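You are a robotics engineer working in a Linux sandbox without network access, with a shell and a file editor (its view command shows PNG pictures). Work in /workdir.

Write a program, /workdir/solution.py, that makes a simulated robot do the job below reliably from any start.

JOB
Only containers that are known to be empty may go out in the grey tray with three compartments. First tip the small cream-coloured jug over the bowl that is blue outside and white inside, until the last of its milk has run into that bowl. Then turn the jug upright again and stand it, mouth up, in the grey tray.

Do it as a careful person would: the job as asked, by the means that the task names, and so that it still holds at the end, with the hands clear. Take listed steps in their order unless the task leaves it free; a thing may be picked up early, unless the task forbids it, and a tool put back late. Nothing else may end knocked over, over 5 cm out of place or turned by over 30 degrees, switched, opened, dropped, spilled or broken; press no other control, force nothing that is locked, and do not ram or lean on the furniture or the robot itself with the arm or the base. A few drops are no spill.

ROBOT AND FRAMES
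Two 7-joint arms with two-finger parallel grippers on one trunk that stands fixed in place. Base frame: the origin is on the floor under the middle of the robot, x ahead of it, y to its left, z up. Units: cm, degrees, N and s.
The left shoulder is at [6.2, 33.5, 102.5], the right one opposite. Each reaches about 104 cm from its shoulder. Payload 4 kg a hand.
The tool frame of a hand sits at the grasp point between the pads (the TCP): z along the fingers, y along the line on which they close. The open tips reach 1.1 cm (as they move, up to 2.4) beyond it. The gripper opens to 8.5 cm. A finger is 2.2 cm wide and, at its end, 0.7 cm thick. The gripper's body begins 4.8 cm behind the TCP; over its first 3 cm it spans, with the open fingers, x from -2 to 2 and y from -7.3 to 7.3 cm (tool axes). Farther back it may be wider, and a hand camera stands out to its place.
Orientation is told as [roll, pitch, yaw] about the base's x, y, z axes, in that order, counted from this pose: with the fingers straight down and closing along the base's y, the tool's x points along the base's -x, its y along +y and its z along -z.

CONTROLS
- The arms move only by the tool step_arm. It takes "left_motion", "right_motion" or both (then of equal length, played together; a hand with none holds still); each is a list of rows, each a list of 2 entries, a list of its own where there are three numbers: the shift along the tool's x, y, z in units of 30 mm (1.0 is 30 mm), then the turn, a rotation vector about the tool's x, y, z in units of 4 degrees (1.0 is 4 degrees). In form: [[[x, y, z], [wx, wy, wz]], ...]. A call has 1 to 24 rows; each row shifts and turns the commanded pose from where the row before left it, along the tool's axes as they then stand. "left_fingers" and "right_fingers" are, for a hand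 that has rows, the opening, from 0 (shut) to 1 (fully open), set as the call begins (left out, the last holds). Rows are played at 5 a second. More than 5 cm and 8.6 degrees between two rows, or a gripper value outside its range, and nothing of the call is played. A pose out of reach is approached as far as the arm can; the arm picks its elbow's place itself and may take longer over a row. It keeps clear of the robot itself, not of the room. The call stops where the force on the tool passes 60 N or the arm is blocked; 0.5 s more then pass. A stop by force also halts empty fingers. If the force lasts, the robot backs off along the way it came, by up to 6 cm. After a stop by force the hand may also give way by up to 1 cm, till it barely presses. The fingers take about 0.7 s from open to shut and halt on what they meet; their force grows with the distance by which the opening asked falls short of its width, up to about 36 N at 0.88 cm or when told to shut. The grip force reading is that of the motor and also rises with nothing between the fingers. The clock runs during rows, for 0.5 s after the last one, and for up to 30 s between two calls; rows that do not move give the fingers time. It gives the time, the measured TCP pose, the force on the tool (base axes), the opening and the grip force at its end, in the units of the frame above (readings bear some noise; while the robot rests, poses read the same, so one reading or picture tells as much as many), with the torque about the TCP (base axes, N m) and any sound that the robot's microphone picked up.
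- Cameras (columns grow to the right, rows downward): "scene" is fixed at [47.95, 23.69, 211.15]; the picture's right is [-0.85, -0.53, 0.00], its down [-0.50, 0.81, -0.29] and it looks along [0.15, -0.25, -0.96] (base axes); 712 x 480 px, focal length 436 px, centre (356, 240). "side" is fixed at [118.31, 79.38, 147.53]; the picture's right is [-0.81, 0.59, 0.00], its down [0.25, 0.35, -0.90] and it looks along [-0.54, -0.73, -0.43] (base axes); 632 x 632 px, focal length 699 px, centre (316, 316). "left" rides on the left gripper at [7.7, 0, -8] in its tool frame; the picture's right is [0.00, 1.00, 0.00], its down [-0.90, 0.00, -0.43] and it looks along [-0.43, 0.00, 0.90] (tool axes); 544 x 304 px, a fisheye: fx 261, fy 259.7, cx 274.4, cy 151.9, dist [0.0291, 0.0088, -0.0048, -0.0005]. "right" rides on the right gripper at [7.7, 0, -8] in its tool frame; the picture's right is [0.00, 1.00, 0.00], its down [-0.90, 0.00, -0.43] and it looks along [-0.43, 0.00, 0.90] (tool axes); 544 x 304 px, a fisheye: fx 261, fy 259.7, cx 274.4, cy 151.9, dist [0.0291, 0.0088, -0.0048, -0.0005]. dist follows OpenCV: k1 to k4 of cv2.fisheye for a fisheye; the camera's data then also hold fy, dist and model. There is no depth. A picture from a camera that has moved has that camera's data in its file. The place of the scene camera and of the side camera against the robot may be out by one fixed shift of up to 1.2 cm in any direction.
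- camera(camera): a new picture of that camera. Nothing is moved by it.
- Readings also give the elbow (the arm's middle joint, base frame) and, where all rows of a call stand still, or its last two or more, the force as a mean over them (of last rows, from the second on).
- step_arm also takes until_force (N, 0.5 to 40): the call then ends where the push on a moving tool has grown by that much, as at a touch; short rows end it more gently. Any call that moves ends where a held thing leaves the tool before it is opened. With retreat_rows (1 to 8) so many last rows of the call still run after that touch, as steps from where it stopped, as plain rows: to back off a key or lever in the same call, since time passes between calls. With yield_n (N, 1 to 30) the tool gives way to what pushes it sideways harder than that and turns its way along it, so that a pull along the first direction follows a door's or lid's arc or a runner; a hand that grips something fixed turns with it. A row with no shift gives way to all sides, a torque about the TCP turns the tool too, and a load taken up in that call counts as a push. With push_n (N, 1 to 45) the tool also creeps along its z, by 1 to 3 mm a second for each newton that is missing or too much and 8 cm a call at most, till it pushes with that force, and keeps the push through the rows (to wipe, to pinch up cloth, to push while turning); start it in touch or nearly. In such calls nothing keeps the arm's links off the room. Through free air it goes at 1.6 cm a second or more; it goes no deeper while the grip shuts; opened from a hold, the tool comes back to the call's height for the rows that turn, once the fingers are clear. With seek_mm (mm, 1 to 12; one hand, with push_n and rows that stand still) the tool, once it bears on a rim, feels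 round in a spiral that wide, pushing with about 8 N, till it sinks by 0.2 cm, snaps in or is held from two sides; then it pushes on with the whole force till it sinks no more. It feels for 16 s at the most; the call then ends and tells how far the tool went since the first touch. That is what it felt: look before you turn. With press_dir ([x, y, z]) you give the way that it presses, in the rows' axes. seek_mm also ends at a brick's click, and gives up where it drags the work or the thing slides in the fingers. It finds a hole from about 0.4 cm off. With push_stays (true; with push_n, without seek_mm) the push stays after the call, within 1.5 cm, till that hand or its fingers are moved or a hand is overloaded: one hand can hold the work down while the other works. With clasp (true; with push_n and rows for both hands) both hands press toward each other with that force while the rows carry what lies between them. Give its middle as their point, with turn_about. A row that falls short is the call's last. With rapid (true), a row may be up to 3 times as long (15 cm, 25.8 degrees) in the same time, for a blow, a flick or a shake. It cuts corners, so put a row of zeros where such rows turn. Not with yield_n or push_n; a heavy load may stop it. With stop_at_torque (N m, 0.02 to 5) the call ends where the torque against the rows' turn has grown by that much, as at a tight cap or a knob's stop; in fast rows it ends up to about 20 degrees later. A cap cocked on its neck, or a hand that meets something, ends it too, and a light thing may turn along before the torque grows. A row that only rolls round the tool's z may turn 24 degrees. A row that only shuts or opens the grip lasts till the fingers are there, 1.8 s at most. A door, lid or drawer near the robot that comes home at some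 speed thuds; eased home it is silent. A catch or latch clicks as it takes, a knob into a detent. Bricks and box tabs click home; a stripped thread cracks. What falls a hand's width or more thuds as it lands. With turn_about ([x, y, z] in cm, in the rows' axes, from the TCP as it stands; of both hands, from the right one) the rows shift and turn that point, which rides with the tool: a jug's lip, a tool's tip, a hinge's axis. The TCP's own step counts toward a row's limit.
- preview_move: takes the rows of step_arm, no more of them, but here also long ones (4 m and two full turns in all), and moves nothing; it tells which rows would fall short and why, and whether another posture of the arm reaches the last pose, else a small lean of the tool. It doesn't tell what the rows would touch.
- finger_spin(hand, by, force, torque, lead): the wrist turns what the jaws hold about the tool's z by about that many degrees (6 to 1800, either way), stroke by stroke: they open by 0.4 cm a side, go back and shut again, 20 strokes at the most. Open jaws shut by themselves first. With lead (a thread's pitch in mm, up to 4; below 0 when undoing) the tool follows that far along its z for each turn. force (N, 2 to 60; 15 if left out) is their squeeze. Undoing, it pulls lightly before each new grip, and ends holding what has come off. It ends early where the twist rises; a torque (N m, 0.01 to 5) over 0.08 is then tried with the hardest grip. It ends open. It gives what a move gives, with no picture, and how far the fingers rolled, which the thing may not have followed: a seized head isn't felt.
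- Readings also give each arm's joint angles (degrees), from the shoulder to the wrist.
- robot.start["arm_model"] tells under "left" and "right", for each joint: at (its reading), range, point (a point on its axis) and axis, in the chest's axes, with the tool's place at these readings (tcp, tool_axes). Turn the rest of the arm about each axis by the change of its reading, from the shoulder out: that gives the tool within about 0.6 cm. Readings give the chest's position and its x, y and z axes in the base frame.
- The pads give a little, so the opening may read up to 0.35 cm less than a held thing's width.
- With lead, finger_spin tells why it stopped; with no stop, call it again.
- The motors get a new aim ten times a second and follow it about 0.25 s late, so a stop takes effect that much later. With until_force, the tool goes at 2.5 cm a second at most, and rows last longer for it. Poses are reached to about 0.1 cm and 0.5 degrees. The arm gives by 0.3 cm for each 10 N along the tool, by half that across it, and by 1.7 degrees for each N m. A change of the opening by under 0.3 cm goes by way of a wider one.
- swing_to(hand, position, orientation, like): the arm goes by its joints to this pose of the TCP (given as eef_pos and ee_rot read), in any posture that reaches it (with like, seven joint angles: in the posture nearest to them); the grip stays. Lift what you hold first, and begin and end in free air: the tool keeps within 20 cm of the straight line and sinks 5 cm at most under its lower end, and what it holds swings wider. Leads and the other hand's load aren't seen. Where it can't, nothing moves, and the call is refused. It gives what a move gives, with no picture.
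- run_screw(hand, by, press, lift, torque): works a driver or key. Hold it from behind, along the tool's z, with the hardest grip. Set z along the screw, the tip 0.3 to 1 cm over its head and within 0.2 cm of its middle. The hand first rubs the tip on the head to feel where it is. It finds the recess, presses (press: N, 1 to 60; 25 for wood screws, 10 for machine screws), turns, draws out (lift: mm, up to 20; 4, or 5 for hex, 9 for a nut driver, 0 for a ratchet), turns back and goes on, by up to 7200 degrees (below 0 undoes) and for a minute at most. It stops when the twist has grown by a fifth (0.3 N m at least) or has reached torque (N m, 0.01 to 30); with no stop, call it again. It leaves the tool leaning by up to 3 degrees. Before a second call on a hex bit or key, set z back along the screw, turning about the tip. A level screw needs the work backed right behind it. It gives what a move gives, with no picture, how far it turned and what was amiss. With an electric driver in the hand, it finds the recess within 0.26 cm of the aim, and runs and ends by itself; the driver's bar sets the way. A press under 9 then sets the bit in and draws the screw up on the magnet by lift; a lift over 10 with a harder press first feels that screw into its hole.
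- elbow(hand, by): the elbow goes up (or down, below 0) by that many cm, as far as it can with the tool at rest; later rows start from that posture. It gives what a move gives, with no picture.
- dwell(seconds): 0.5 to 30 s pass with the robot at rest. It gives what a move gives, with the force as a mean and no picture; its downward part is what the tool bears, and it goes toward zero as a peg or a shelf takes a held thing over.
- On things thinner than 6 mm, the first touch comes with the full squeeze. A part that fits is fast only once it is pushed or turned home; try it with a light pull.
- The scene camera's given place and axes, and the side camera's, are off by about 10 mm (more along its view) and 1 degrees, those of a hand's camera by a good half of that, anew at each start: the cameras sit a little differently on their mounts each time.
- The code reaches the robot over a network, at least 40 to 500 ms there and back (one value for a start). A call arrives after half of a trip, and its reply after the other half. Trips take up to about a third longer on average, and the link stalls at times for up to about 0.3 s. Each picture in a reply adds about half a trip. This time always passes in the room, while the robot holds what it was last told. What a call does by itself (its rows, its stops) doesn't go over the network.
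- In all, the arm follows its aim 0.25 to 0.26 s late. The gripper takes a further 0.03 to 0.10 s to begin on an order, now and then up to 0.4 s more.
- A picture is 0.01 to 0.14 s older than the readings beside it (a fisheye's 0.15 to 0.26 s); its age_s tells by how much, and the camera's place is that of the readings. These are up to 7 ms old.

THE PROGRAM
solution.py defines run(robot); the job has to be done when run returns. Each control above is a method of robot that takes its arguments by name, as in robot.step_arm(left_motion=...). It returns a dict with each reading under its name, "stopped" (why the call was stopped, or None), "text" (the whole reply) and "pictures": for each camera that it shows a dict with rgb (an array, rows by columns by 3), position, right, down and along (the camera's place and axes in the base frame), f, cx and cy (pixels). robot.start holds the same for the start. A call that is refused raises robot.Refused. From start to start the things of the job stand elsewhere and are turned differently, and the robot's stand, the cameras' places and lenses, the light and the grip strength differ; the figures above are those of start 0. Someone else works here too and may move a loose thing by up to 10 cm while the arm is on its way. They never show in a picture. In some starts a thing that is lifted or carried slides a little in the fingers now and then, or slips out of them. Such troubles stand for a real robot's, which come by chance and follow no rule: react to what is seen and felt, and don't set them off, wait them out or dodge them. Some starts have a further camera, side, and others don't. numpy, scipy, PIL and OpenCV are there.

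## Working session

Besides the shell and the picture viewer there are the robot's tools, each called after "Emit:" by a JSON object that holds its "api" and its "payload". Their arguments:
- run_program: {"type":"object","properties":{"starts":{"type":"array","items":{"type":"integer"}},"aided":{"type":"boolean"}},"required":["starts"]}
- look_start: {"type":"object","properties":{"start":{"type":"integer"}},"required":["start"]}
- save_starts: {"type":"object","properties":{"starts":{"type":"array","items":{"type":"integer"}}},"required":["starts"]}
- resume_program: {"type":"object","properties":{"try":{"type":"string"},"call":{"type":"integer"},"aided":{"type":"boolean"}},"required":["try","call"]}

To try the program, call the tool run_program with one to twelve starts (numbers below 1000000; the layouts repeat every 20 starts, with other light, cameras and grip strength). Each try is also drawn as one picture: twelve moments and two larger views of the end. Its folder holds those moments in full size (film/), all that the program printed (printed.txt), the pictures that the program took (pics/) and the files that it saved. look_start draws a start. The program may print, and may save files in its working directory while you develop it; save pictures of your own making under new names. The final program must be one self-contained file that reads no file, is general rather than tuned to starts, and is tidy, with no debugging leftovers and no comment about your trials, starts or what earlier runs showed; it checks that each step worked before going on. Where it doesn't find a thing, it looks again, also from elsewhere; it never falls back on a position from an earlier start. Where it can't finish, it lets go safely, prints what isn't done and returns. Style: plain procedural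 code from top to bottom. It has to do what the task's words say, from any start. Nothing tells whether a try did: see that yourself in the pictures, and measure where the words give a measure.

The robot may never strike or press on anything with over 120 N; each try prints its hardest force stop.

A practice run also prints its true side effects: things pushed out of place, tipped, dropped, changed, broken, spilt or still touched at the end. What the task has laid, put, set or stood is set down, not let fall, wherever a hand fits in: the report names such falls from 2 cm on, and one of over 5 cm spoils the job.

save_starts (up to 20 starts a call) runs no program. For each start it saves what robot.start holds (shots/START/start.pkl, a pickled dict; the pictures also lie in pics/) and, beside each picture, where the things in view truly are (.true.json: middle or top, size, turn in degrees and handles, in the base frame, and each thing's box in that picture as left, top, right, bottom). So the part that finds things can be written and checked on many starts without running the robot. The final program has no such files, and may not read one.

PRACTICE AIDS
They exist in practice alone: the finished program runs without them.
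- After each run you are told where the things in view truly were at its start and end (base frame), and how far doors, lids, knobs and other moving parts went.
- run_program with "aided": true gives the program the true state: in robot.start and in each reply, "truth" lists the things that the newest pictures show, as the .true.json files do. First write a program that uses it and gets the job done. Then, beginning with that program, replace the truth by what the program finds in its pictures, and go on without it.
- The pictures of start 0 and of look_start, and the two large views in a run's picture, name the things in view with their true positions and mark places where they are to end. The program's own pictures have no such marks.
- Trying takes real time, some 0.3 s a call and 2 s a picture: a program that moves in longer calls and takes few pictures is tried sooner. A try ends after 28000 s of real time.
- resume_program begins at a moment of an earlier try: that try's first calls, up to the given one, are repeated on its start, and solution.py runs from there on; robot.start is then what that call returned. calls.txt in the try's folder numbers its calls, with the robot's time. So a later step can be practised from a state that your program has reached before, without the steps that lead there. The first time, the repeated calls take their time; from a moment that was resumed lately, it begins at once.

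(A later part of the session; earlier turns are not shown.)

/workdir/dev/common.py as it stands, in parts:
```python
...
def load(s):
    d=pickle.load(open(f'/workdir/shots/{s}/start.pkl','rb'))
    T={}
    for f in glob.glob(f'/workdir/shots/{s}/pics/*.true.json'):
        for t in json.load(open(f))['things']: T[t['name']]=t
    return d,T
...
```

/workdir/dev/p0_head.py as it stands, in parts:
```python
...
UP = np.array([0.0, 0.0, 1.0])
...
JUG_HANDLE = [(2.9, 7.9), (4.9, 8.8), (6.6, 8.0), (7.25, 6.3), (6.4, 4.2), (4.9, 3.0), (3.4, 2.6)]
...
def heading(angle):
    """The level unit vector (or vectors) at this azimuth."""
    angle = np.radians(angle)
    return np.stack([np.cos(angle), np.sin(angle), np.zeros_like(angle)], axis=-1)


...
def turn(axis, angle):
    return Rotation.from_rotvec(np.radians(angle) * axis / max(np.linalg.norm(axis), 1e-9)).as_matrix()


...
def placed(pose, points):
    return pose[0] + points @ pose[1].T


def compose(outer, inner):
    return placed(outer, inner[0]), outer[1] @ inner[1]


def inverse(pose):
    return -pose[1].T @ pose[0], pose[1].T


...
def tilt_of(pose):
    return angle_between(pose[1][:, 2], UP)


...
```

```bash
cd /workdir; cat > dev/brief.sh <<'E'
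#!/bin/bash
# brief.sh RUN [pattern]
for d in /workdir/runs/$1_start*; do echo == $(basename $d); grep -E "${2:-^(grasp|MOVED|twisted|shut|dry|poured|low|touch|end|no |fallen)|stopped}" $d/notes.txt | sed -e 's/ q \[[^]]*\]//; s/stopped in row \([0-9]*\) (right hand): the force on the tool changed by as muc/touch@\1/; s/jug \[[^]]*\]//; s/  */ /g' | cut -c1-150; done
E
chmod +x dev/brief.sh; dev/brief.sh 010
```

```text
== 010_start10
grasp dip 20 off -92 askew 41 None
shut 30.2 err 0.07/0.6 w 7.03 g 38 ez 117 yaw 148 tilt 0 inhand [ 0.1 -0.5 6. ] rel [0 0 0]
dry 40.5 err 0.02/0.5 w 7.03 g 39 ez 119 yaw 79 tilt 60 inhand [ 0.2 -0.5 6. ] rel [0 2 0]
poured 54.0 err 0.19/0.3 w 7.03 g 39 ez 114 yaw -100 tilt 128 inhand [ 0.1 -0.5 6. ] rel [1 0 0]
low 69.4 err 0.28/0.6 w 7.03 g 38 ez 122 yaw 112 tilt 0 inhand [ 0.2 -0.5 6. ] rel [1 0 0]
touch 74.6 touch@8 err 0.00/0.0 w 7.03 g 38 ez 120 yaw 112 tilt 0 inhand [ 0.1 -0.5 6. ] rel [1 0 0]
end 82.6 err 0.15/0.3 w 8.50 g 0 ez 136 yaw 112 tilt 0 inhand [ 0.4 13.1 21.1] rel [ 0 12 0]
== 010_start11
grasp dip 45 off -168 askew 18 -65.0
twisted 28.5 err 0.07/0.3 w 6.29 g 36 ez 128 yaw 139 tilt 0 inhand [-0. -0. 8.5]
grasp dip 20 off -92 askew 28 None
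shut 47.6 err 0.20/0.1 w 6.97 g 36 ez 118 yaw 139 tilt 0 inhand [ 0.1 -0.6 6.1] rel [0 0 0]
dry 56.0 err 0.12/0.2 w 6.77 g 28 ez 123 yaw 81 tilt 60 inhand [ 0.2 -0.6 6.6] rel [ 3 -2 2]
poured 67.4 err 0.08/0.3 w 6.77 g 29 ez 127 yaw -100 tilt 128 inhand [ 0.1 -0.6 6.5] rel [ 3 -2 2]
low 83.0 err 0.27/0.5 w 6.68 g 33 ez 128 yaw 128 tilt 4 inhand [ 0.1 -0.5 6.9] rel [ 6 -8 3]
touch 88.5 touch@9 err 0.00/0.0 w 6.68 g 33 ez 125 yaw 128 tilt 5 inhand [ 0.2 -0.5 6.8] rel [ 6 -9 2]
end 95.2 err 0.14/0.2 w 8.51 g 0 ez 140 yaw 123 tilt 0 inhand [ 0.7 12.9 21.1] rel [ 1 12 -1]
== 010_start12
grasp dip 20 off 96 askew 1 None
shut 25.0 err 0.12/0.4 w 7.03 g 43 ez 127 yaw -78 tilt 0 inhand [0.1 0.1 6.1] rel [0 0 0]
dry 36.1 err 0.34/0.2 w 6.68 g 41 ez 136 yaw -102 tilt 60 inhand [ 0.3 -0.4 7. ] rel [ -5 -12 -3]
poured 44.7 err 0.26/0.3 w 6.68 g 40 ez 129 yaw 78 tilt 128 inhand [ 0.3 -0.4 7. ] rel [ -5 -14 -3]
low 64.0 err 0.15/0.1 w 6.68 g 40 ez 128 yaw -73 tilt 6 inhand [ 0.3 -0.4 7. ] rel [ -5 -15 -2]
touch 70.2 touch@8 err 0.00/0.0 w 6.68 g 40 ez 125 yaw -73 tilt 4 inhand [ 0.3 -0.4 7. ] rel [ -5 -15 -3]
end 76.5 err 0.14/0.3 w 8.47 g 0 ez 140 yaw -71 tilt 0 inhand [ 1.7 -12.8 21.1] rel [-3 12 1]
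== 010_start18
grasp dip 35 off 45 askew 23 -65.0
twisted 32.9 err 0.04/0.3 w 6.17 g 42 ez 118 yaw -76 tilt 0 inhand [ 0.2 -0. 8.6]
grasp dip 20 off 88 askew 2 None
shut 52.1 err 0.07/0.3 w 7.00 g 42 ez 133 yaw -75 tilt 0 inhand [0.1 0.7 6. ] rel [0 0 0]
dry 63.2 err 0.14/0.4 w 6.76 g 42 ez 137 yaw -82 tilt 60 inhand [0.4 0.9 6.5] rel [ 4 0 -3]
poured 72.7 err 0.04/0.5 w 6.76 g 42 ez 134 yaw 99 tilt 128 inhand [0.3 0.9 6.5] rel [ 3 0 -3]
low 89.7 err 0.20/0.4 w 6.76 g 42 ez 129 yaw -62 tilt 1 inhand [0.3 0.9 6.5] rel [ 3 -1 -2]
touch 95.8 touch@9 err 0.00/0.0 w 6.76 g 42 ez 125 yaw -51 tilt 2 inhand [0.3 0.9 6.5] rel [ 3 0 -3]
end 103.5 err 0.16/0.3 w 8.48 g 0 ez 140 yaw -51 tilt 0 inhand [ -1.1 -13. 21. ] rel [ 3 12 -2]
== 010_start2
grasp dip 20 off 92 askew -11 None
shut 24.5 err 0.18/0.2 w 6.99 g 24 ez 121 yaw -86 tilt 0 inhand [0.2 0.4 6.1] rel [0 0 0]
dry 34.0 err 0.13/0.3 w 6.99 g 24 ez 127 yaw -80 tilt 60 inhand [0.1 0.4 6.2] rel [0 1 0]
poured 42.5 err 0.10/0.2 w 6.99 g 24 ez 104 yaw 100 tilt 128 inhand [0.1 0.4 6.2] rel [0 2 0]
low 57.6 err 0.13/0.3 w 6.99 g 24 ez 136 yaw -60 tilt 2 inhand [0.1 0.5 6.2] rel [0 0 0]
touch 63.1 touch@9 err 0.00/0.0 w 6.99 g 23 ez 134 yaw -60 tilt 0 inhand [0.1 0.5 6.2] rel [0 0 0]
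end 69.6 err 0.06/0.3 w 8.52 g 0 ez 141 yaw -60 tilt 0 inhand [ 0.3 -13. 21. ] rel [ 0 12 0]
== 010_start5
grasp dip 20 off 96 askew -49 None
shut 26.2 err 0.17/0.1 w 7.02 g 42 ez 114 yaw -127 tilt 0 inhand [0.1 0.3 6.1] rel [0 0 0]
dry 36.2 err 0.06/0.2 w 7.02 g 41 ez 126 yaw -95 tilt 60 inhand [0.1 0.3 6.1] rel [-1 0 0]
poured 48.2 err 0.08/0.4 w 7.02 g 41 ez 121 yaw 86 tilt 128 inhand [0.1 0.3 6. ] rel [-1 1 0]
low 63.8 err 0.24/0.3 w 7.02 g 41 ez 128 yaw -64 tilt 2 inhand [0.2 0.4 6.1] rel [0 4 0]
touch 69.0 touch@9 err 0.00/0.0 w 7.02 g 42 ez 126 yaw -65 tilt 3 inhand [0.1 0.3 6.1] rel [-1 0 0]
end 76.2 err 0.10/0.3 w 8.48 g 0 ez 139 yaw -66 tilt 0 inhand [ 1.4 -12.8 21. ] rel [-2 12 1]
```

```bash
cd /workdir/dev; cat > logs.py <<'E'
import pickle,glob,cv2,numpy as np
def entries(runs='*',tags=None,cam=None):
    for f in sorted(sum((glob.glob(f'/workdir/runs/{r}_start*/log.pkl') for r in runs.split(',')),[])):
        for i,l in enumerate(pickle.load(open(f,'rb'))):
            if (tags is None or l['tag'] in tags.split(',')) and (cam is None or l['cam']==cam):
                l['pic']['rgb']=cv2.imdecode(l['pic']['rgb'],1); l['name']=f.split('/')[-2].replace('_start','s')+'/%d'%i+l['tag']; l['run']=f.split('/')[-2]; yield l
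def sheet(ims,cols,out='/tmp/a.png',scale=1.0,names=None):
    ims=[cv2.resize(np.ascontiguousarray(i),None,fx=scale,fy=scale,interpolation=cv2.INTER_AREA if scale<1 else cv2.INTER_CUBIC) for i in ims]
    if names:
        for i,n in zip(ims,names): cv2.putText(i,n,(3,12),0,0.4,(255,0,0),1)
    h=max(i.shape[0] for i in ims); w=max(i.shape[1] for i in ims)
    W=np.zeros((h*((len(ims)+cols-1)//cols),w*cols,3),np.uint8)
    for k,i in enumerate(ims): W[k//cols*h:k//cols*h+i.shape[0],k%cols*w:k%cols*w+i.shape[1]]=i if i.ndim==3 else i[...,None]
    cv2.imwrite(out,W[...,::-1])
E
python - <<'E'
from logs import *
L=list(entries('007,009,010','survey','right'))
L=[l for l in L if l['run'] not in('007_start11','009_start11','007_start2')]
print({k:v for k,v in L[0]['pic'].items() if k!='rgb'})
sheet([l['pic']['rgb'] for l in L],3,names=[l['name'] for l in L])
E
```

```text
{'position': array([ 53.14, -11.9 , 141.09]), 'right': array([ 0.0068, -1.    ,  0.0054]), 'down': array([-0.9534, -0.0081, -0.3016]), 'along': array([ 0.3016, -0.0031, -0.9535]), 'f': 261.0, 'cx': 274.4, 'cy': 151.9, 'fy': 259.7, 'dist': array([ 0.0291,  0.0088, -0.0048, -0.0005]), 'model': 'fisheye', 'age_s': 0.205}
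```

View /tmp/a.png

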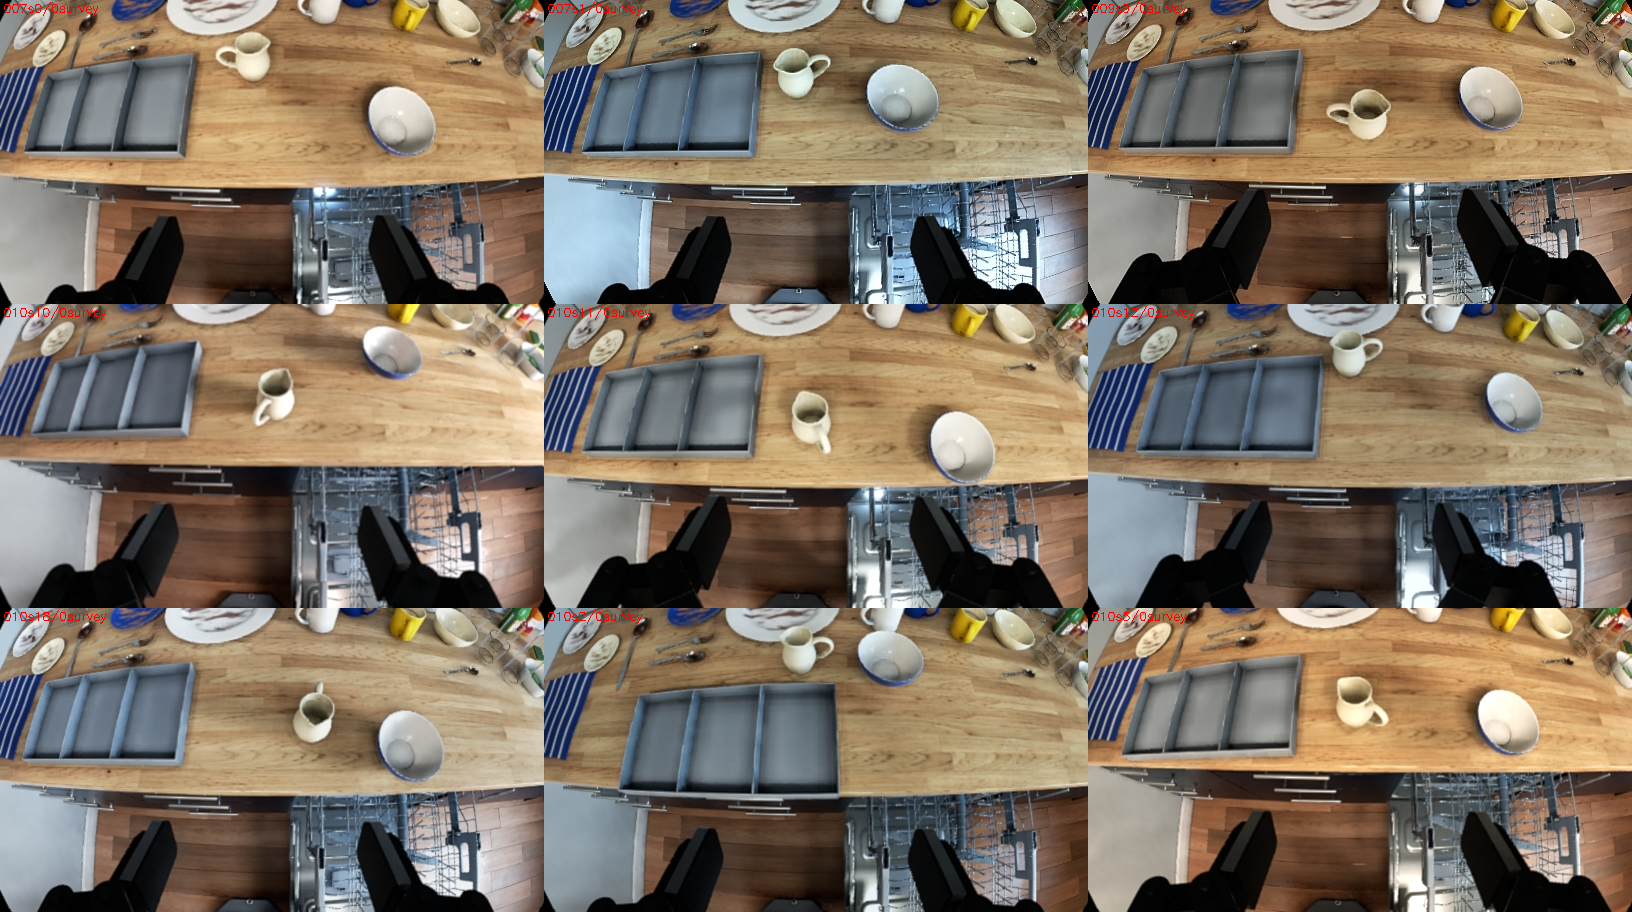

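```bash
cd /workdir/dev; python - <<'E'
from logs import *
L=list(entries('007,009,010','pre,out','right'))
L=[l for l in L if l['name'] in ('007s0/4pre','009s9/4pre','010s18/4pre','010s11/4pre','010s2/4pre','010s12/4pre')]
print([l['name'] for l in L])
sheet([l['pic']['rgb'][0:260,130:430] for l in L],3,scale=1.8,names=[l['name'] for l in L])
E
```

```text
['007s0/4pre', '009s9/4pre', '010s11/4pre', '010s12/4pre', '010s18/4pre', '010s2/4pre']
```

View /tmp/a.png

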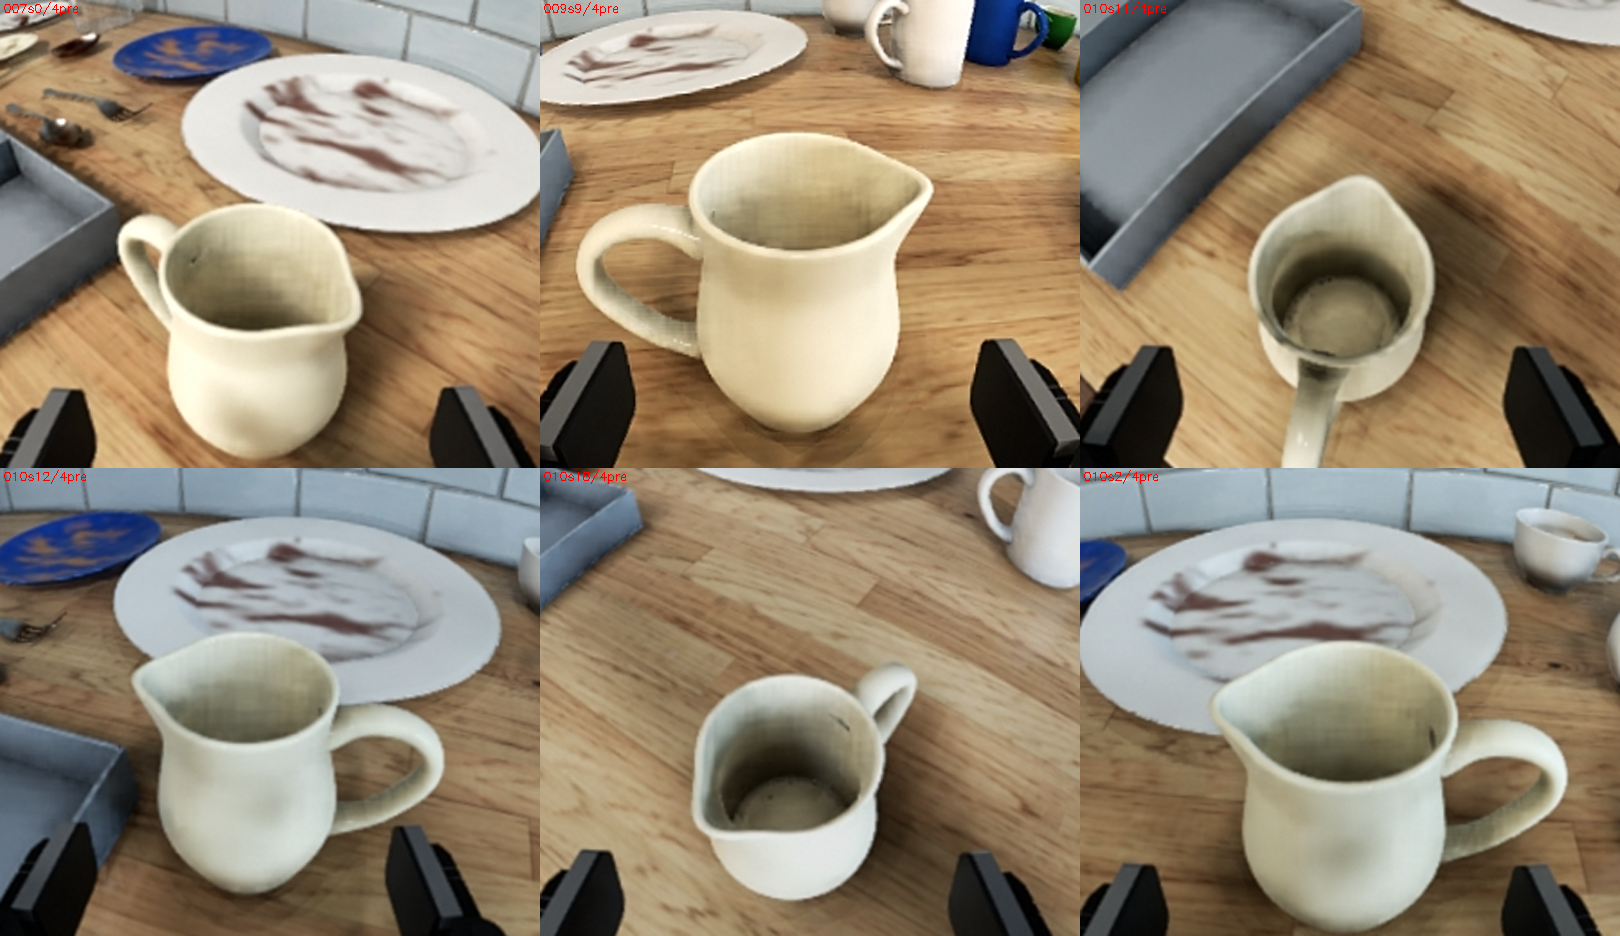

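```bash
cd /workdir/dev; cat > core.py <<'E'
import cv2,numpy as np
exec(open('/workdir/dev/p0_head.py').read())
from scipy.interpolate import CubicSpline
def unit(v): return v/np.maximum(np.linalg.norm(v,axis=-1,keepdims=True),1e-9)
def project(view, points):
    x, y, z = np.moveaxis((points - view["position"]) @ np.array([view["right"], view["down"], view["along"]]).T, -1, 0)
    if view.get("model") == "fisheye":
        radius = np.maximum(np.hypot(x, y), 1e-9)
        angle = np.arctan2(radius, z)
        scale = angle * np.polyval(np.append(view["dist"][::-1], 1.0), np.minimum(angle,1.5) ** 2) / radius
    else:
        scale = 1.0 / np.maximum(z, 1e-3)
    return np.stack([view["cx"] + view["f"] * scale * x, view["cy"] + view.get("fy", view["f"]) * scale * y], axis=-1)
def smooth(knots, count):
    knots=np.array(knots,float)
    way=np.concatenate([[0],np.cumsum(np.linalg.norm(np.diff(knots,axis=0),axis=1))])
    return CubicSpline(way,knots)(np.linspace(0,way[-1],count))
def surface(points):
    return points, unit(np.cross(np.gradient(points,axis=0),np.gradient(points,axis=1)))
def lip(r,z,radius,start=0.):
    a=np.radians(np.arange(start,181.,30.)); return np.stack([r-radius+radius*np.cos(a),z-radius+radius*np.sin(a)],1)
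def lathe(profile,around):
    return heading(around)[:,None]*profile[None,:,:1]+UP*profile[None,:,1:]
KZ=[0.15,1.0,2.5,4.0,5.5,7.0,8.3,9.6]
def jug_model(q):
    rr=q[:8]; H,rho,A,W,pw,z0,lift,ha,hb=q[8:17]; hk=q[17:].reshape(-1,2)
    wall=smooth(np.c_[rr,KZ],24)
    prof=np.vstack([[rr[0]-1,0],[rr[0]-0.2,0.0],wall,lip(rr[-1]+0.03,H,rho),[rr[-1]-2*rho,9.4]])
    around=np.arange(0,361.,5.)
    body=lathe(prof,around)
    beak=np.exp(-((around-180)/W)**2)[:,None]*(np.clip((prof[:,1]-z0)/(10-z0),0,1)**pw)[None]
    body=body+beak[...,None]*(A*heading(around)[:,None]+lift*UP)
    line=np.insert(smooth(hk,30),1,0.,axis=1); out=unit(np.cross(np.gradient(line,axis=0),[0,1.,0]))
    a=np.radians(np.arange(0,361.,30.))[:,None]
    handle=line[:,None]+out[:,None]*ha*np.cos(a)+np.array([0,1.,0])*hb*np.sin(a)
    solid=lambda p:(np.hypot(p[...,0],p[...,1])<np.interp(p[...,2],wall[:,1],wall[:,0],left=0,right=0)-0.2)
    return [surface(body),surface(handle)],solid
Q0=np.r_[2.5,2.95,3.55,3.75,3.55,3.1,2.85,3.0, 10,0.17,0.8,25,1.5,7.5,0.0,0.42,0.55,np.ravel(JUG_HANDLE)]
def crossings(surfaces,eye):
    out=[]
    for P,N in surfaces:
        f=((P-eye)*N).sum(-1); both=np.concatenate([P,N],-1)
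        for ax,(g,b) in enumerate(((f,both),(f.T,both.transpose(1,0,2)))):
            i,j=np.nonzero(g[:-1]*g[1:]<0); s=(g[i,j]/(g[i,j]-g[i+1,j]))[:,None]
            out.append((ax,i,j,s))
    return out
def at_crossings(surfaces,cr):
    res=[]
    for k,(ax,i,j,s) in enumerate(cr):
        b=np.concatenate(surfaces[k//2],-1); b=b.transpose(1,0,2) if ax else b
        res.append(b[i,j]*(1-s)+b[i+1,j]*s)
    res=np.vstack(res); return res[:,:3],unit(res[:,3:])
def visible(P,eye,solid):
    d=unit(eye-P); return ~solid(P[:,None]+d[:,None]*np.arange(0.0,12,0.4)[:,None]).any(1)
def prepare(pic):
    v=dict(pic); lab=cv2.cvtColor(pic['rgb'].astype(np.float32)/255,cv2.COLOR_RGB2Lab); v['lab']=cv2.GaussianBlur(lab,(0,0),0.8); return v
def sample(img,uv):
    uv=(uv-0.5).astype(np.float32); sh=uv.shape[:-1]; uv=uv.reshape(sh[0],-1,2)
    return cv2.remap(img,uv,None,cv2.INTER_LINEAR,borderMode=cv2.BORDER_CONSTANT,borderValue=(np.nan,)*4).reshape(sh+img.shape[2:])
def match(view,uv,n,reach):
    t=np.arange(-reach-1,reach+1.01,0.5)
    s=sample(view['lab'],uv[:,None]+n[:,None]*t[:,None])
    g=np.linalg.norm((s[:,4:]-s[:,:-4])*[1,2,1.5],axis=-1); t=t[2:-2]
    ok=~np.isnan(g).any(1)&(np.nan_to_num(s[...,0]).min(1)>12); g=np.nan_to_num(g)
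    k=(g*np.exp(-0.5*(t/reach)**2*2)).argmax(1); k=np.clip(k,1,len(t)-2); r=np.arange(len(k))
    a,b,c=g[r,k-1],g[r,k],g[r,k+1]; off=t[k]+0.5*np.clip(0.5*(a-c)/np.minimum(a-2*b+c,-1e-6),-1,1)
    return off,b,ok
def moved(pose,d,about):
    R=Rotation.from_rotvec(d[3:]).as_matrix(); return about+R@(pose[0]-about)+d[:3],R@pose[1]
def draw(view,uv,k=2,col=(255,0,0),im=None):
    im=cv2.resize(view['rgb'],None,fx=k,fy=k,interpolation=cv2.INTER_CUBIC) if im is None else im
    for u,v in uv: cv2.circle(im,(int(u*k),int(v*k)),1,col,-1)
    return im
E
cat > fitshape.py <<'E'
from core import *; from logs import *
import pickle
L=[l for l in entries('007,009,010','pre,view,in,out,above,off,end,letgo','right') if 'jug' in l['things'] and tilt_of(l['things']['jug'])<1]
L=[l for l in L if np.linalg.norm(l['pic']['position']-l['things']['jug'][0])<42]
V=[prepare(l['pic']) for l in L]; print(len(L))
runs=sorted({l['run'].split('_')[1] for l in L}); ri=[runs.index(l['run'].split('_')[1]) for l in L]
q=Q0.copy(); cam=np.zeros((len(runs),6)); dp=np.zeros((len(L),3))
def camview(k,c):
    v=dict(V[k]); M=np.array([v['right'],v['down'],v['along']]).T
    v['position']=v['position']+M@c[:3]; M=M@Rotation.from_rotvec(np.radians(c[3:])).as_matrix(); v['right'],v['down'],v['along']=M.T; return v
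def pose(k,d): p=L[k]['things']['jug']; return p[0]+[d[0],d[1],0],turn(UP,d[2])@p[1]
nq=len(q); n=nq+cam.size+dp.size
for it,reach in enumerate([12,12,10,8,8,6,6,4,4,3,3,3,2.5,2.5]):
    S,solid=jug_model(q); Sd=[jug_model(q+1e-2*e)[0] for e in np.eye(nq)]
    A=np.zeros((n,n)); b=np.zeros(n); rs=[]
    for k in range(len(L)):
        v=camview(k,cam[ri[k]]); p=pose(k,dp[k]); eye=placed(inverse(p),v['position'])
        cr=crossings(S,eye); P,N=at_crossings(S,cr); vis=visible(P,eye,solid)
        uv=project(v,placed(p,P)); nn=unit(project(v,placed(p,P+0.01*N))-uv)
        off,g,ok=match(v,uv,nn,reach*min(1.3,max(0.6,18/np.linalg.norm(eye-5*UP))))
        w=vis*ok*np.minimum(g/12,1)**2/(1+(off/(0.3*reach))**2)*0.1
        J=[((project(v,placed(p,at_crossings(s,cr)[0]))-uv)*nn).sum(1)/1e-2 for s in Sd]
        J+=[((project(camview(k,cam[ri[k]]+1e-2*e),placed(p,P))-uv)*nn).sum(1)/1e-2 for e in np.eye(6)]
        J+=[((project(v,placed(pose(k,dp[k]+1e-2*e),P))-uv)*nn).sum(1)/1e-2 for e in np.eye(3)]
        J=np.array(J).T; idx=np.r_[np.arange(nq),nq+6*ri[k]+np.arange(6),nq+cam.size+3*k+np.arange(3)]
        A[np.ix_(idx,idx)]+=J.T@(J*w[:,None]); b[idx]+=J.T@(w*off); rs.append(np.median(np.abs(off[vis&ok])))
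    sq=np.r_[[.3]*8,.02,.05,.4,10,.6,1,.3,.2,.2,[.3]*(nq-17)]*(1 if it>1 else 0.01)
    sig=np.r_[sq,np.tile([.3,.3,.5,.4,.4,.4],len(runs)),np.tile([.05,.05,.4],len(L))]
    x=np.r_[q-Q0,cam.ravel(),dp.ravel()]
    d=np.linalg.solve(A+np.diag(1/sig**2),b-x/sig**2); q+=d[:nq]; cam+=d[nq:nq+cam.size].reshape(-1,6); dp+=d[nq+cam.size:].reshape(-1,3)
    print(it,np.round(np.median(rs),2),np.round(np.max(rs),2))
np.set_printoptions(precision=2,suppress=True,linewidth=150)
print(q[:8],q[8:17],q[17:].reshape(-1,2).tolist()); 
for r,c in zip(runs,cam): print(r,c)
pickle.dump((q,dict(zip(runs,cam))),open('shape.pkl','wb'))
S,solid=jug_model(q); ims=[]
for k,l in enumerate(L):
    if l['name'] in ('007s0/4pre','009s9/4pre','010s18/4pre','010s11/4pre','010s2/5in','010s12/3view'):
        v=camview(k,cam[ri[k]]); p=pose(k,dp[k]); eye=placed(inverse(p),v['position']); P,N=at_crossings(S,crossings(S,eye))
        ims.append(draw(v,project(v,placed(p,P[visible(P,eye,solid)])),k=1.8)[:,200:760])
sheet(ims,3)
E
time python fitshape.py
```

```text
82
0 3.78 9.29
1 1.95 8.1
2 1.31 7.19
3 0.86 5.2
4 0.71 5.03
5 0.6 3.1
6 0.58 2.13
7 0.57 2.0
8 0.6 2.5
9 0.57 2.24
10 0.57 2.24
11 0.55 2.24
12 0.5 2.04
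13 0.5 1.75
[2.81 3.08 3.58 3.76 3.46 3.18 3.01 3.11] [10.01  0.15  0.8  17.8   1.01  7.44 -0.03  0.45  0.67] [[3.1079408299354876, 7.750934088671866], [4.848074389988366, 8.721231328671342], [6.601967465204977, 7.915396487416483], [7.217891387341033, 6.375692444106194], [6.289452364350513, 4.324701327747997], [4.887159127319619, 3.0224521380608693], [3.5286687583766856, 2.300796248643507]]
start0 [ 0.12 -0.33  0.6   0.18 -0.24  0.07]
start1 [-0.22 -0.52  0.25 -0.24 -0.26  0.1 ]
start10 [ 0.52  0.23  0.12  0.55 -0.3  -0.29]
start11 [ 0.05  0.58 -0.02  0.39 -0.47 -0.19]
start12 [ 0.31 -0.15 -1.39 -0.3   0.16 -0.22]
start18 [ 0.15 -0.36  0.36 -0.03  0.15 -0.13]
start2 [-0.11 -0.69  0.79 -0.22  0.25 -0.05]
start5 [-0.53  0.13  0.55  0.4   0.15 -0.27]
start9 [ 0.02  0.73  0.55  0.32  0.48 -0.27]
real	0m44.056s
user	0m38.481s
sys	0m0.778s
```

View /tmp/a.png

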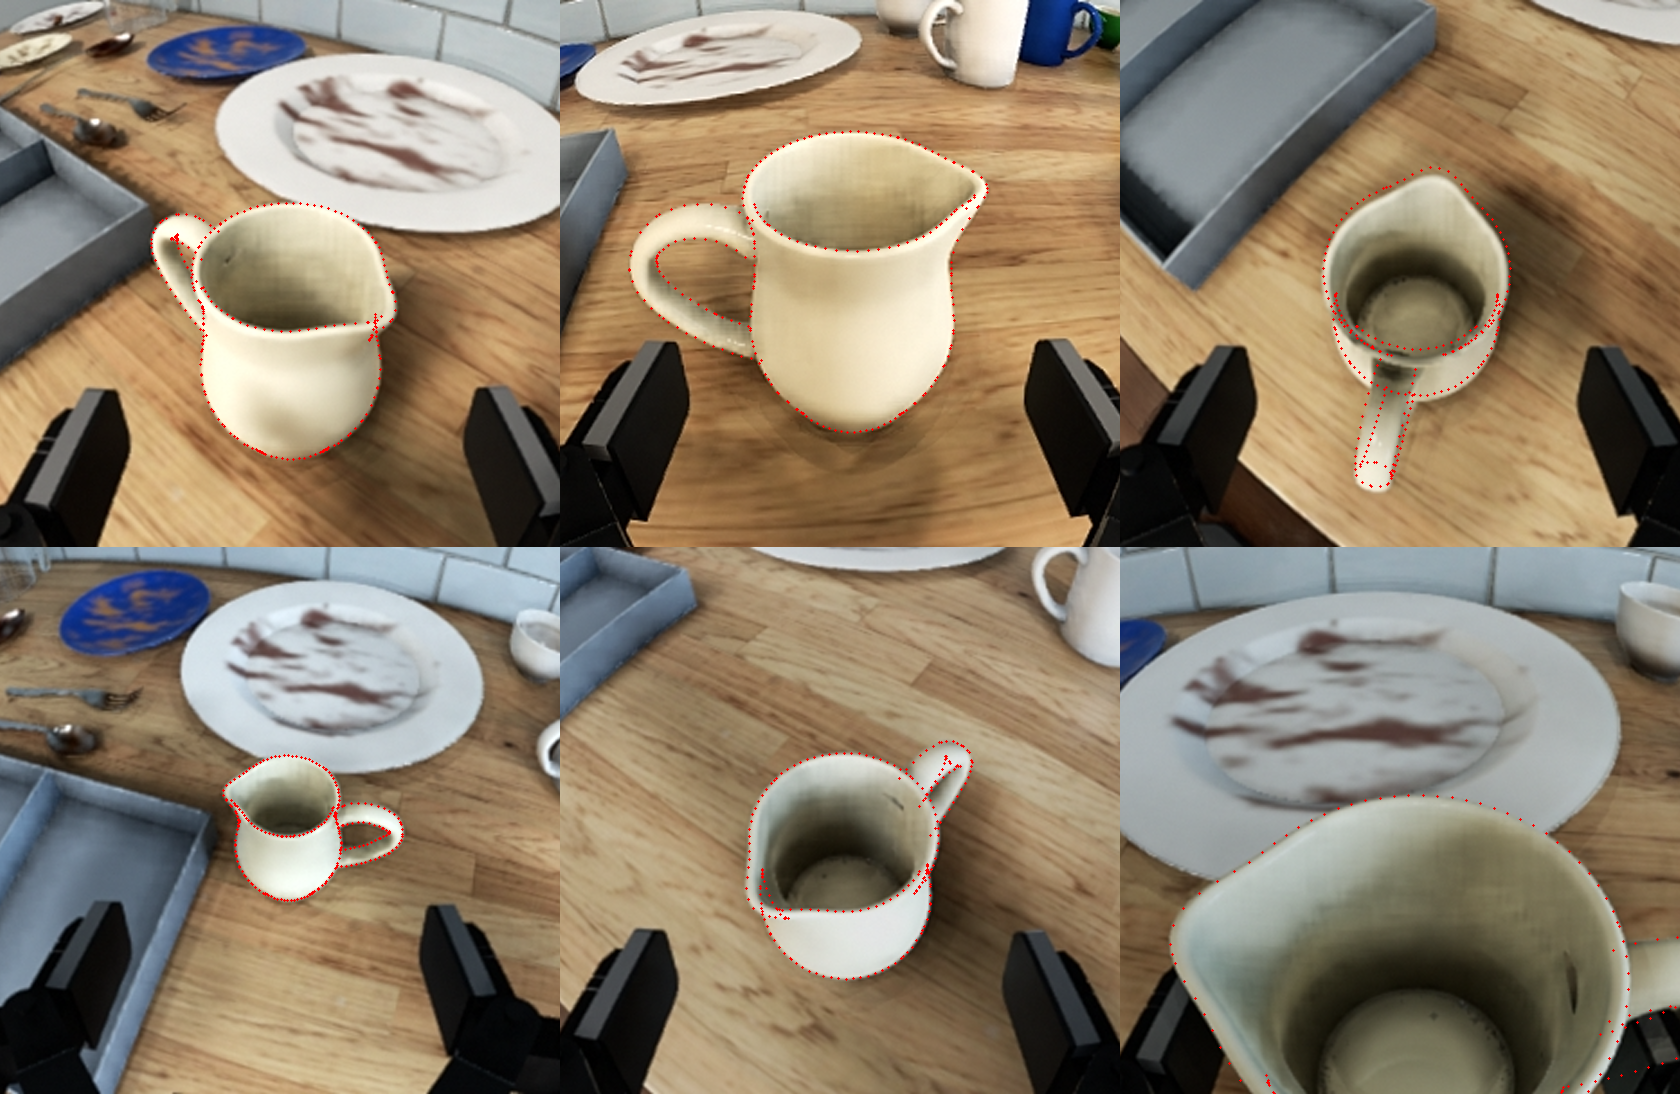

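```bash
cd /workdir/dev; cat > fitshape2.py <<'E'
from core import *; from logs import *
import pickle
np.set_printoptions(precision=2,suppress=True,linewidth=170)
ALL=list(entries('007,009,010',None,'right'))
runs=sorted({l['run'] for l in ALL})
mount={}
for r in runs:
    ms=[compose(inverse(l['tool']),(l['pic']['position'],np.array([l['pic'][k] for k in('right','down','along')]).T)) for l in ALL if l['run']==r]
    mount[r]=(np.median([m[0] for m in ms],0),Rotation.from_matrix([m[1] for m in ms]).mean().as_matrix()); print(r,mount[r][0],np.std([m[0] for m in ms],0),mount[r][1][:,2])
qj=pickle.load(open('shape.pkl','rb'))[0]
def loft(ring,profile):
    out=unit(np.cross(np.gradient(ring,axis=0),UP)); return ring[:,None]+out[:,None]*profile[None,:,:1]+UP*profile[None,:,1:]
def rect(a,b,n):
    c=np.array([[a,0,0],[a,b,0],[-a,b,0],[-a,-b,0],[a,-b,0],[a,0,0]])
    return np.vstack([np.linspace(p,q,n) for p,q in zip(c[:-1],c[1:])])
def finger_model(q):
    yi,th,xt,xb,zt=q; r=0.05
    prof=np.array([(r,z) for z in np.linspace(-1.8,zt-r,14)]+[(0,zt),(-0.1,zt)])
    P=loft(rect((xt+xb)/2-r,th/2-r,10),prof)+[(xt-xb)/2,yi+th/2,0]
    return [surface(P),surface(P*[1,-1,1])],lambda p:np.zeros(p.shape[:-1],bool)
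BZ=[0.05,0.8,1.6,3,5,6.6]
def bowl_model(q):
    wall=smooth(np.c_[q[:6],BZ],16); prof=np.vstack([wall,lip(q[5]+0.02,q[6],q[7]),[q[5]-2*q[7]-0.1,q[6]-0.8]])
    return [surface(lathe(prof,np.arange(0,361.,4.)))],lambda p:(np.hypot(p[...,0],p[...,1])<np.interp(p[...,2],wall[:,1],wall[:,0],left=0,right=0)-0.5)
def tray_model(q):
    a,b,h,z0=q; r=0.1
    prof=np.array([(-0.1,z0),(0,z0)]+[(r,z) for z in np.linspace(z0+r,h-r,5)]+[(0,h),(-0.1,h)])
    return [surface(loft(rect(a-r,b-r,24),prof))],lambda p:np.zeros(p.shape[:-1],bool)
M={'jug':(jug_model,qj.copy(),np.r_[[.3]*8,.02,.05,.4,10,.6,1,.3,.2,.2,[.3]*14]),
   'finger':(finger_model,np.array([4.25,0.7,1.1,1.1,1.1]),np.array([.03,.2,.05,.05,.3])),
   'bowl':(bowl_model,np.array([3.2,3.3,4.7,6.1,7.1,7.43,6.8,0.15]),np.r_[[.5]*5,.1,.1,.03]),
   'tray':(tray_model,np.array([23.5,11.8,4.1,0.1]),np.array([.3,.3,.3,.3]))}
Q={k:M[k][1].copy() for k in M}; o=0; QI={}
for k in M: QI[k]=o+np.arange(len(Q[k])); o+=len(Q[k])
nq=o; OBS=[]
for l in ALL:
    if l['tag'] not in ('survey','pre','view','in','out','above','off','end','letgo'): continue
    v=prepare(l['pic']); T=l['things']
    tool=compose((v['position'],np.array([v[k] for k in('right','down','along')]).T),inverse(mount[l['run']]))
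    if 'jug' in T and tilt_of(T['jug'])<1 and l['tag']!='in': OBS.append((l,v,'jug',T['jug']))
    if l['width']>8.3 and l['tag'] in('pre','view','end'): OBS.append((l,v,'finger',tool))
    if l['tag'] in('pre','view','survey'):
        for k in('bowl','tray'):
            if k in T: OBS.append((l,v,k,T[k]))
cam=np.zeros((len(runs),6)); dp=np.zeros((len(OBS),3)); n=nq+cam.size+dp.size
def camview(v,c):
    v=dict(v); M=np.array([v['right'],v['down'],v['along']]).T
    v['position']=v['position']+M@c[:3]; M=M@Rotation.from_rotvec(np.radians(c[3:])).as_matrix(); v['right'],v['down'],v['along']=M.T; return v
def pose(p,d): return p[0]+[d[0],d[1],0],turn(UP,d[2])@p[1]
for it,reach in enumerate([14,12,10,8,8,6,6,4,4,3,3,2.5,2.5]):
    S={k:M[k][0](Q[k]) for k in M}; Sd={k:[M[k][0](Q[k]+1e-2*e)[0] for e in np.eye(len(Q[k]))] for k in M}
    A=np.zeros((n,n)); b=np.zeros(n); rs={k:[] for k in M}
    for i,(l,v0,k,p0) in enumerate(OBS):
        r=runs.index(l['run']); v=camview(v0,cam[r]); p=pose(p0,dp[i]); eye=placed(inverse(p),v['position'])
        cr=crossings(S[k][0],eye); P,N=at_crossings(S[k][0],cr); vis=visible(P,eye,S[k][1])
        uv=project(v,placed(p,P)); nn=unit(project(v,placed(p,P+0.01*N))-uv)
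        if k=='finger': v['lab']=v['lab']+[20,0,0]; v['lab']=v['lab'].astype(np.float32)
        off,g,ok=match(v,uv,nn,reach*min(1.3,max(0.6,18/np.linalg.norm(eye-5*UP))))
        if (vis&ok).sum()<10: continue
        w=vis*ok*np.minimum(g/12,1)**2/(1+(off/(0.3*reach))**2)*0.1
        J=[((project(v,placed(p,at_crossings(s,cr)[0]))-uv)*nn).sum(1)/1e-2 for s in Sd[k]]
        J+=[((project(camview(v0,cam[r]+1e-2*e),placed(p,P))-uv)*nn).sum(1)/1e-2 for e in np.eye(6)]
        J+=[((project(v,placed(pose(p0,dp[i]+1e-2*e),P))-uv)*nn).sum(1)/1e-2 for e in np.eye(3)]
        J=np.array(J).T; idx=np.r_[QI[k],nq+6*r+np.arange(6),nq+cam.size+3*i+np.arange(3)]
        A[np.ix_(idx,idx)]+=J.T@(J*w[:,None]); b[idx]+=J.T@(w*off); rs[k].append(np.median(np.abs(off[vis&ok])))
    sig=np.r_[np.concatenate([M[k][2] for k in M])*(1 if it>1 else 0.01),np.tile([.4,.4,.6,.4,.4,.4],len(runs)),np.concatenate([[.08,.08,.5] if k!='finger' else [1e-3]*3 for _,_,k,_ in OBS])]
    x=np.r_[np.concatenate([Q[k]-M[k][1] for k in M]),cam.ravel(),dp.ravel()]
    d=np.linalg.solve(A+np.diag(1/sig**2),b-x/sig**2)
    for k in M: Q[k]+=d[QI[k]]
    cam+=d[nq:nq+cam.size].reshape(-1,6); dp+=d[nq+cam.size:].reshape(-1,3)
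print({k:np.round([np.median(rs[k]),np.max(rs[k])],2) for k in M})
for k in M: print(k,Q[k])
for r,c in zip(runs,cam): print(r,c)
pickle.dump((Q,dict(zip(runs,cam)),mount),open('shape2.pkl','wb'))
S={k:M[k][0](Q[k]) for k in M}; ims={}
for i,(l,v0,k,p0) in enumerate(OBS):
    if l['name'] in ('009s9/4pre','010s18/3view','010s11/4pre','010s2/3view'):
        v=camview(v0,cam[runs.index(l['run'])]); p=pose(p0,dp[i]); eye=placed(inverse(p),v['position']); P,N=at_crossings(S[k][0],crossings(S[k][0],eye))
        ims[l['name']]=draw(v,project(v,placed(p,P[visible(P,eye,S[k][1])])),k=1.6,im=ims.get(l['name']))
sheet(list(ims.values()),2)
E
time python fitshape2.py
```

```text
007_start0 [ 7.72 -0.02 -8.  ] [0.03 0.03 0.01] [-0.43 -0.    0.9 ]
007_start1 [ 7.71  0.01 -8.  ] [0.04 0.03 0.02] [-0.43  0.    0.9 ]
007_start11 [ 7.72  0.02 -8.  ] [0.02 0.04 0.02] [-0.43  0.    0.9 ]
007_start2 [ 7.71 -0.   -8.01] [0.02 0.03 0.02] [-0.43  0.    0.9 ]
009_start11 [ 7.73  0.01 -8.  ] [0.03 0.03 0.02] [-0.43  0.    0.9 ]
009_start9 [ 7.72 -0.01 -8.01] [0.02 0.02 0.02] [-0.43 -0.    0.9 ]
010_start10 [ 7.71 -0.02 -8.01] [0.03 0.02 0.03] [-0.43  0.    0.9 ]
010_start11 [ 7.72  0.02 -8.  ] [0.02 0.02 0.02] [-0.43  0.    0.9 ]
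010_start12 [ 7.69  0.01 -7.94] [0.02 0.02 0.02] [-0.43  0.    0.9 ]
010_start18 [ 7.71  0.   -8.  ] [0.03 0.02 0.02] [-0.43 -0.    0.9 ]
010_start2 [ 7.72 -0.02 -8.02] [0.02 0.02 0.02] [-0.43  0.    0.9 ]
010_start5 [ 7.71  0.   -8.  ] [0.03 0.03 0.02] [-0.43  0.    0.9 ]
{'jug': array([0.4 , 0.77]), 'finger': array([0.31, 0.45]), 'bowl': array([0.38, 0.97]), 'tray': array([0.32, 1.  ])}
jug [ 2.75  3.03  3.54  3.74  3.46  3.17  3.06  3.12 10.03  0.17  0.76 17.64  0.95  8.03 -0.03  0.44  0.67  3.11  7.77  4.8   8.78  6.66  7.89  7.19  6.49  6.25  4.4   4.84
  3.1   3.56  2.3 ]
finger [4.2  0.86 0.96 1.02 1.02]
bowl [3.4  4.02 4.75 6.03 7.07 7.45 6.81 0.07]
tray [23.46 11.81  4.19 -0.1 ]
007_start0 [ 0.05 -0.43  0.73  0.15 -0.35  0.42]
007_start1 [-0.01 -0.67  0.36 -0.43 -0.64 -0.02]
007_start11 [-0.01  0.47  0.09  0.23 -0.46 -0.06]
007_start2 [ 0.12 -0.69  0.83 -0.09 -0.09 -0.14]
009_start11 [ 0.01  0.5   0.08  0.31 -0.62 -0.07]
009_start9 [-0.15  0.71  0.6   0.31  0.49  0.14]
010_start10 [ 0.43  0.14  0.2   0.45 -0.45 -0.31]
010_start11 [-0.02  0.49  0.05  0.39 -0.48 -0.11]
010_start12 [ 0.51 -0.1  -1.36 -0.2   0.01 -0.48]
010_start18 [ 0.37 -0.45  0.41 -0.08 -0.11 -0.14]
010_start2 [ 0.1  -0.68  0.82 -0.06 -0.01 -0.27]
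010_start5 [-0.38  0.15  0.53  0.57  0.02 -0.47]
real	1m8.671s
user	0m56.686s
sys	0m1.391s
```

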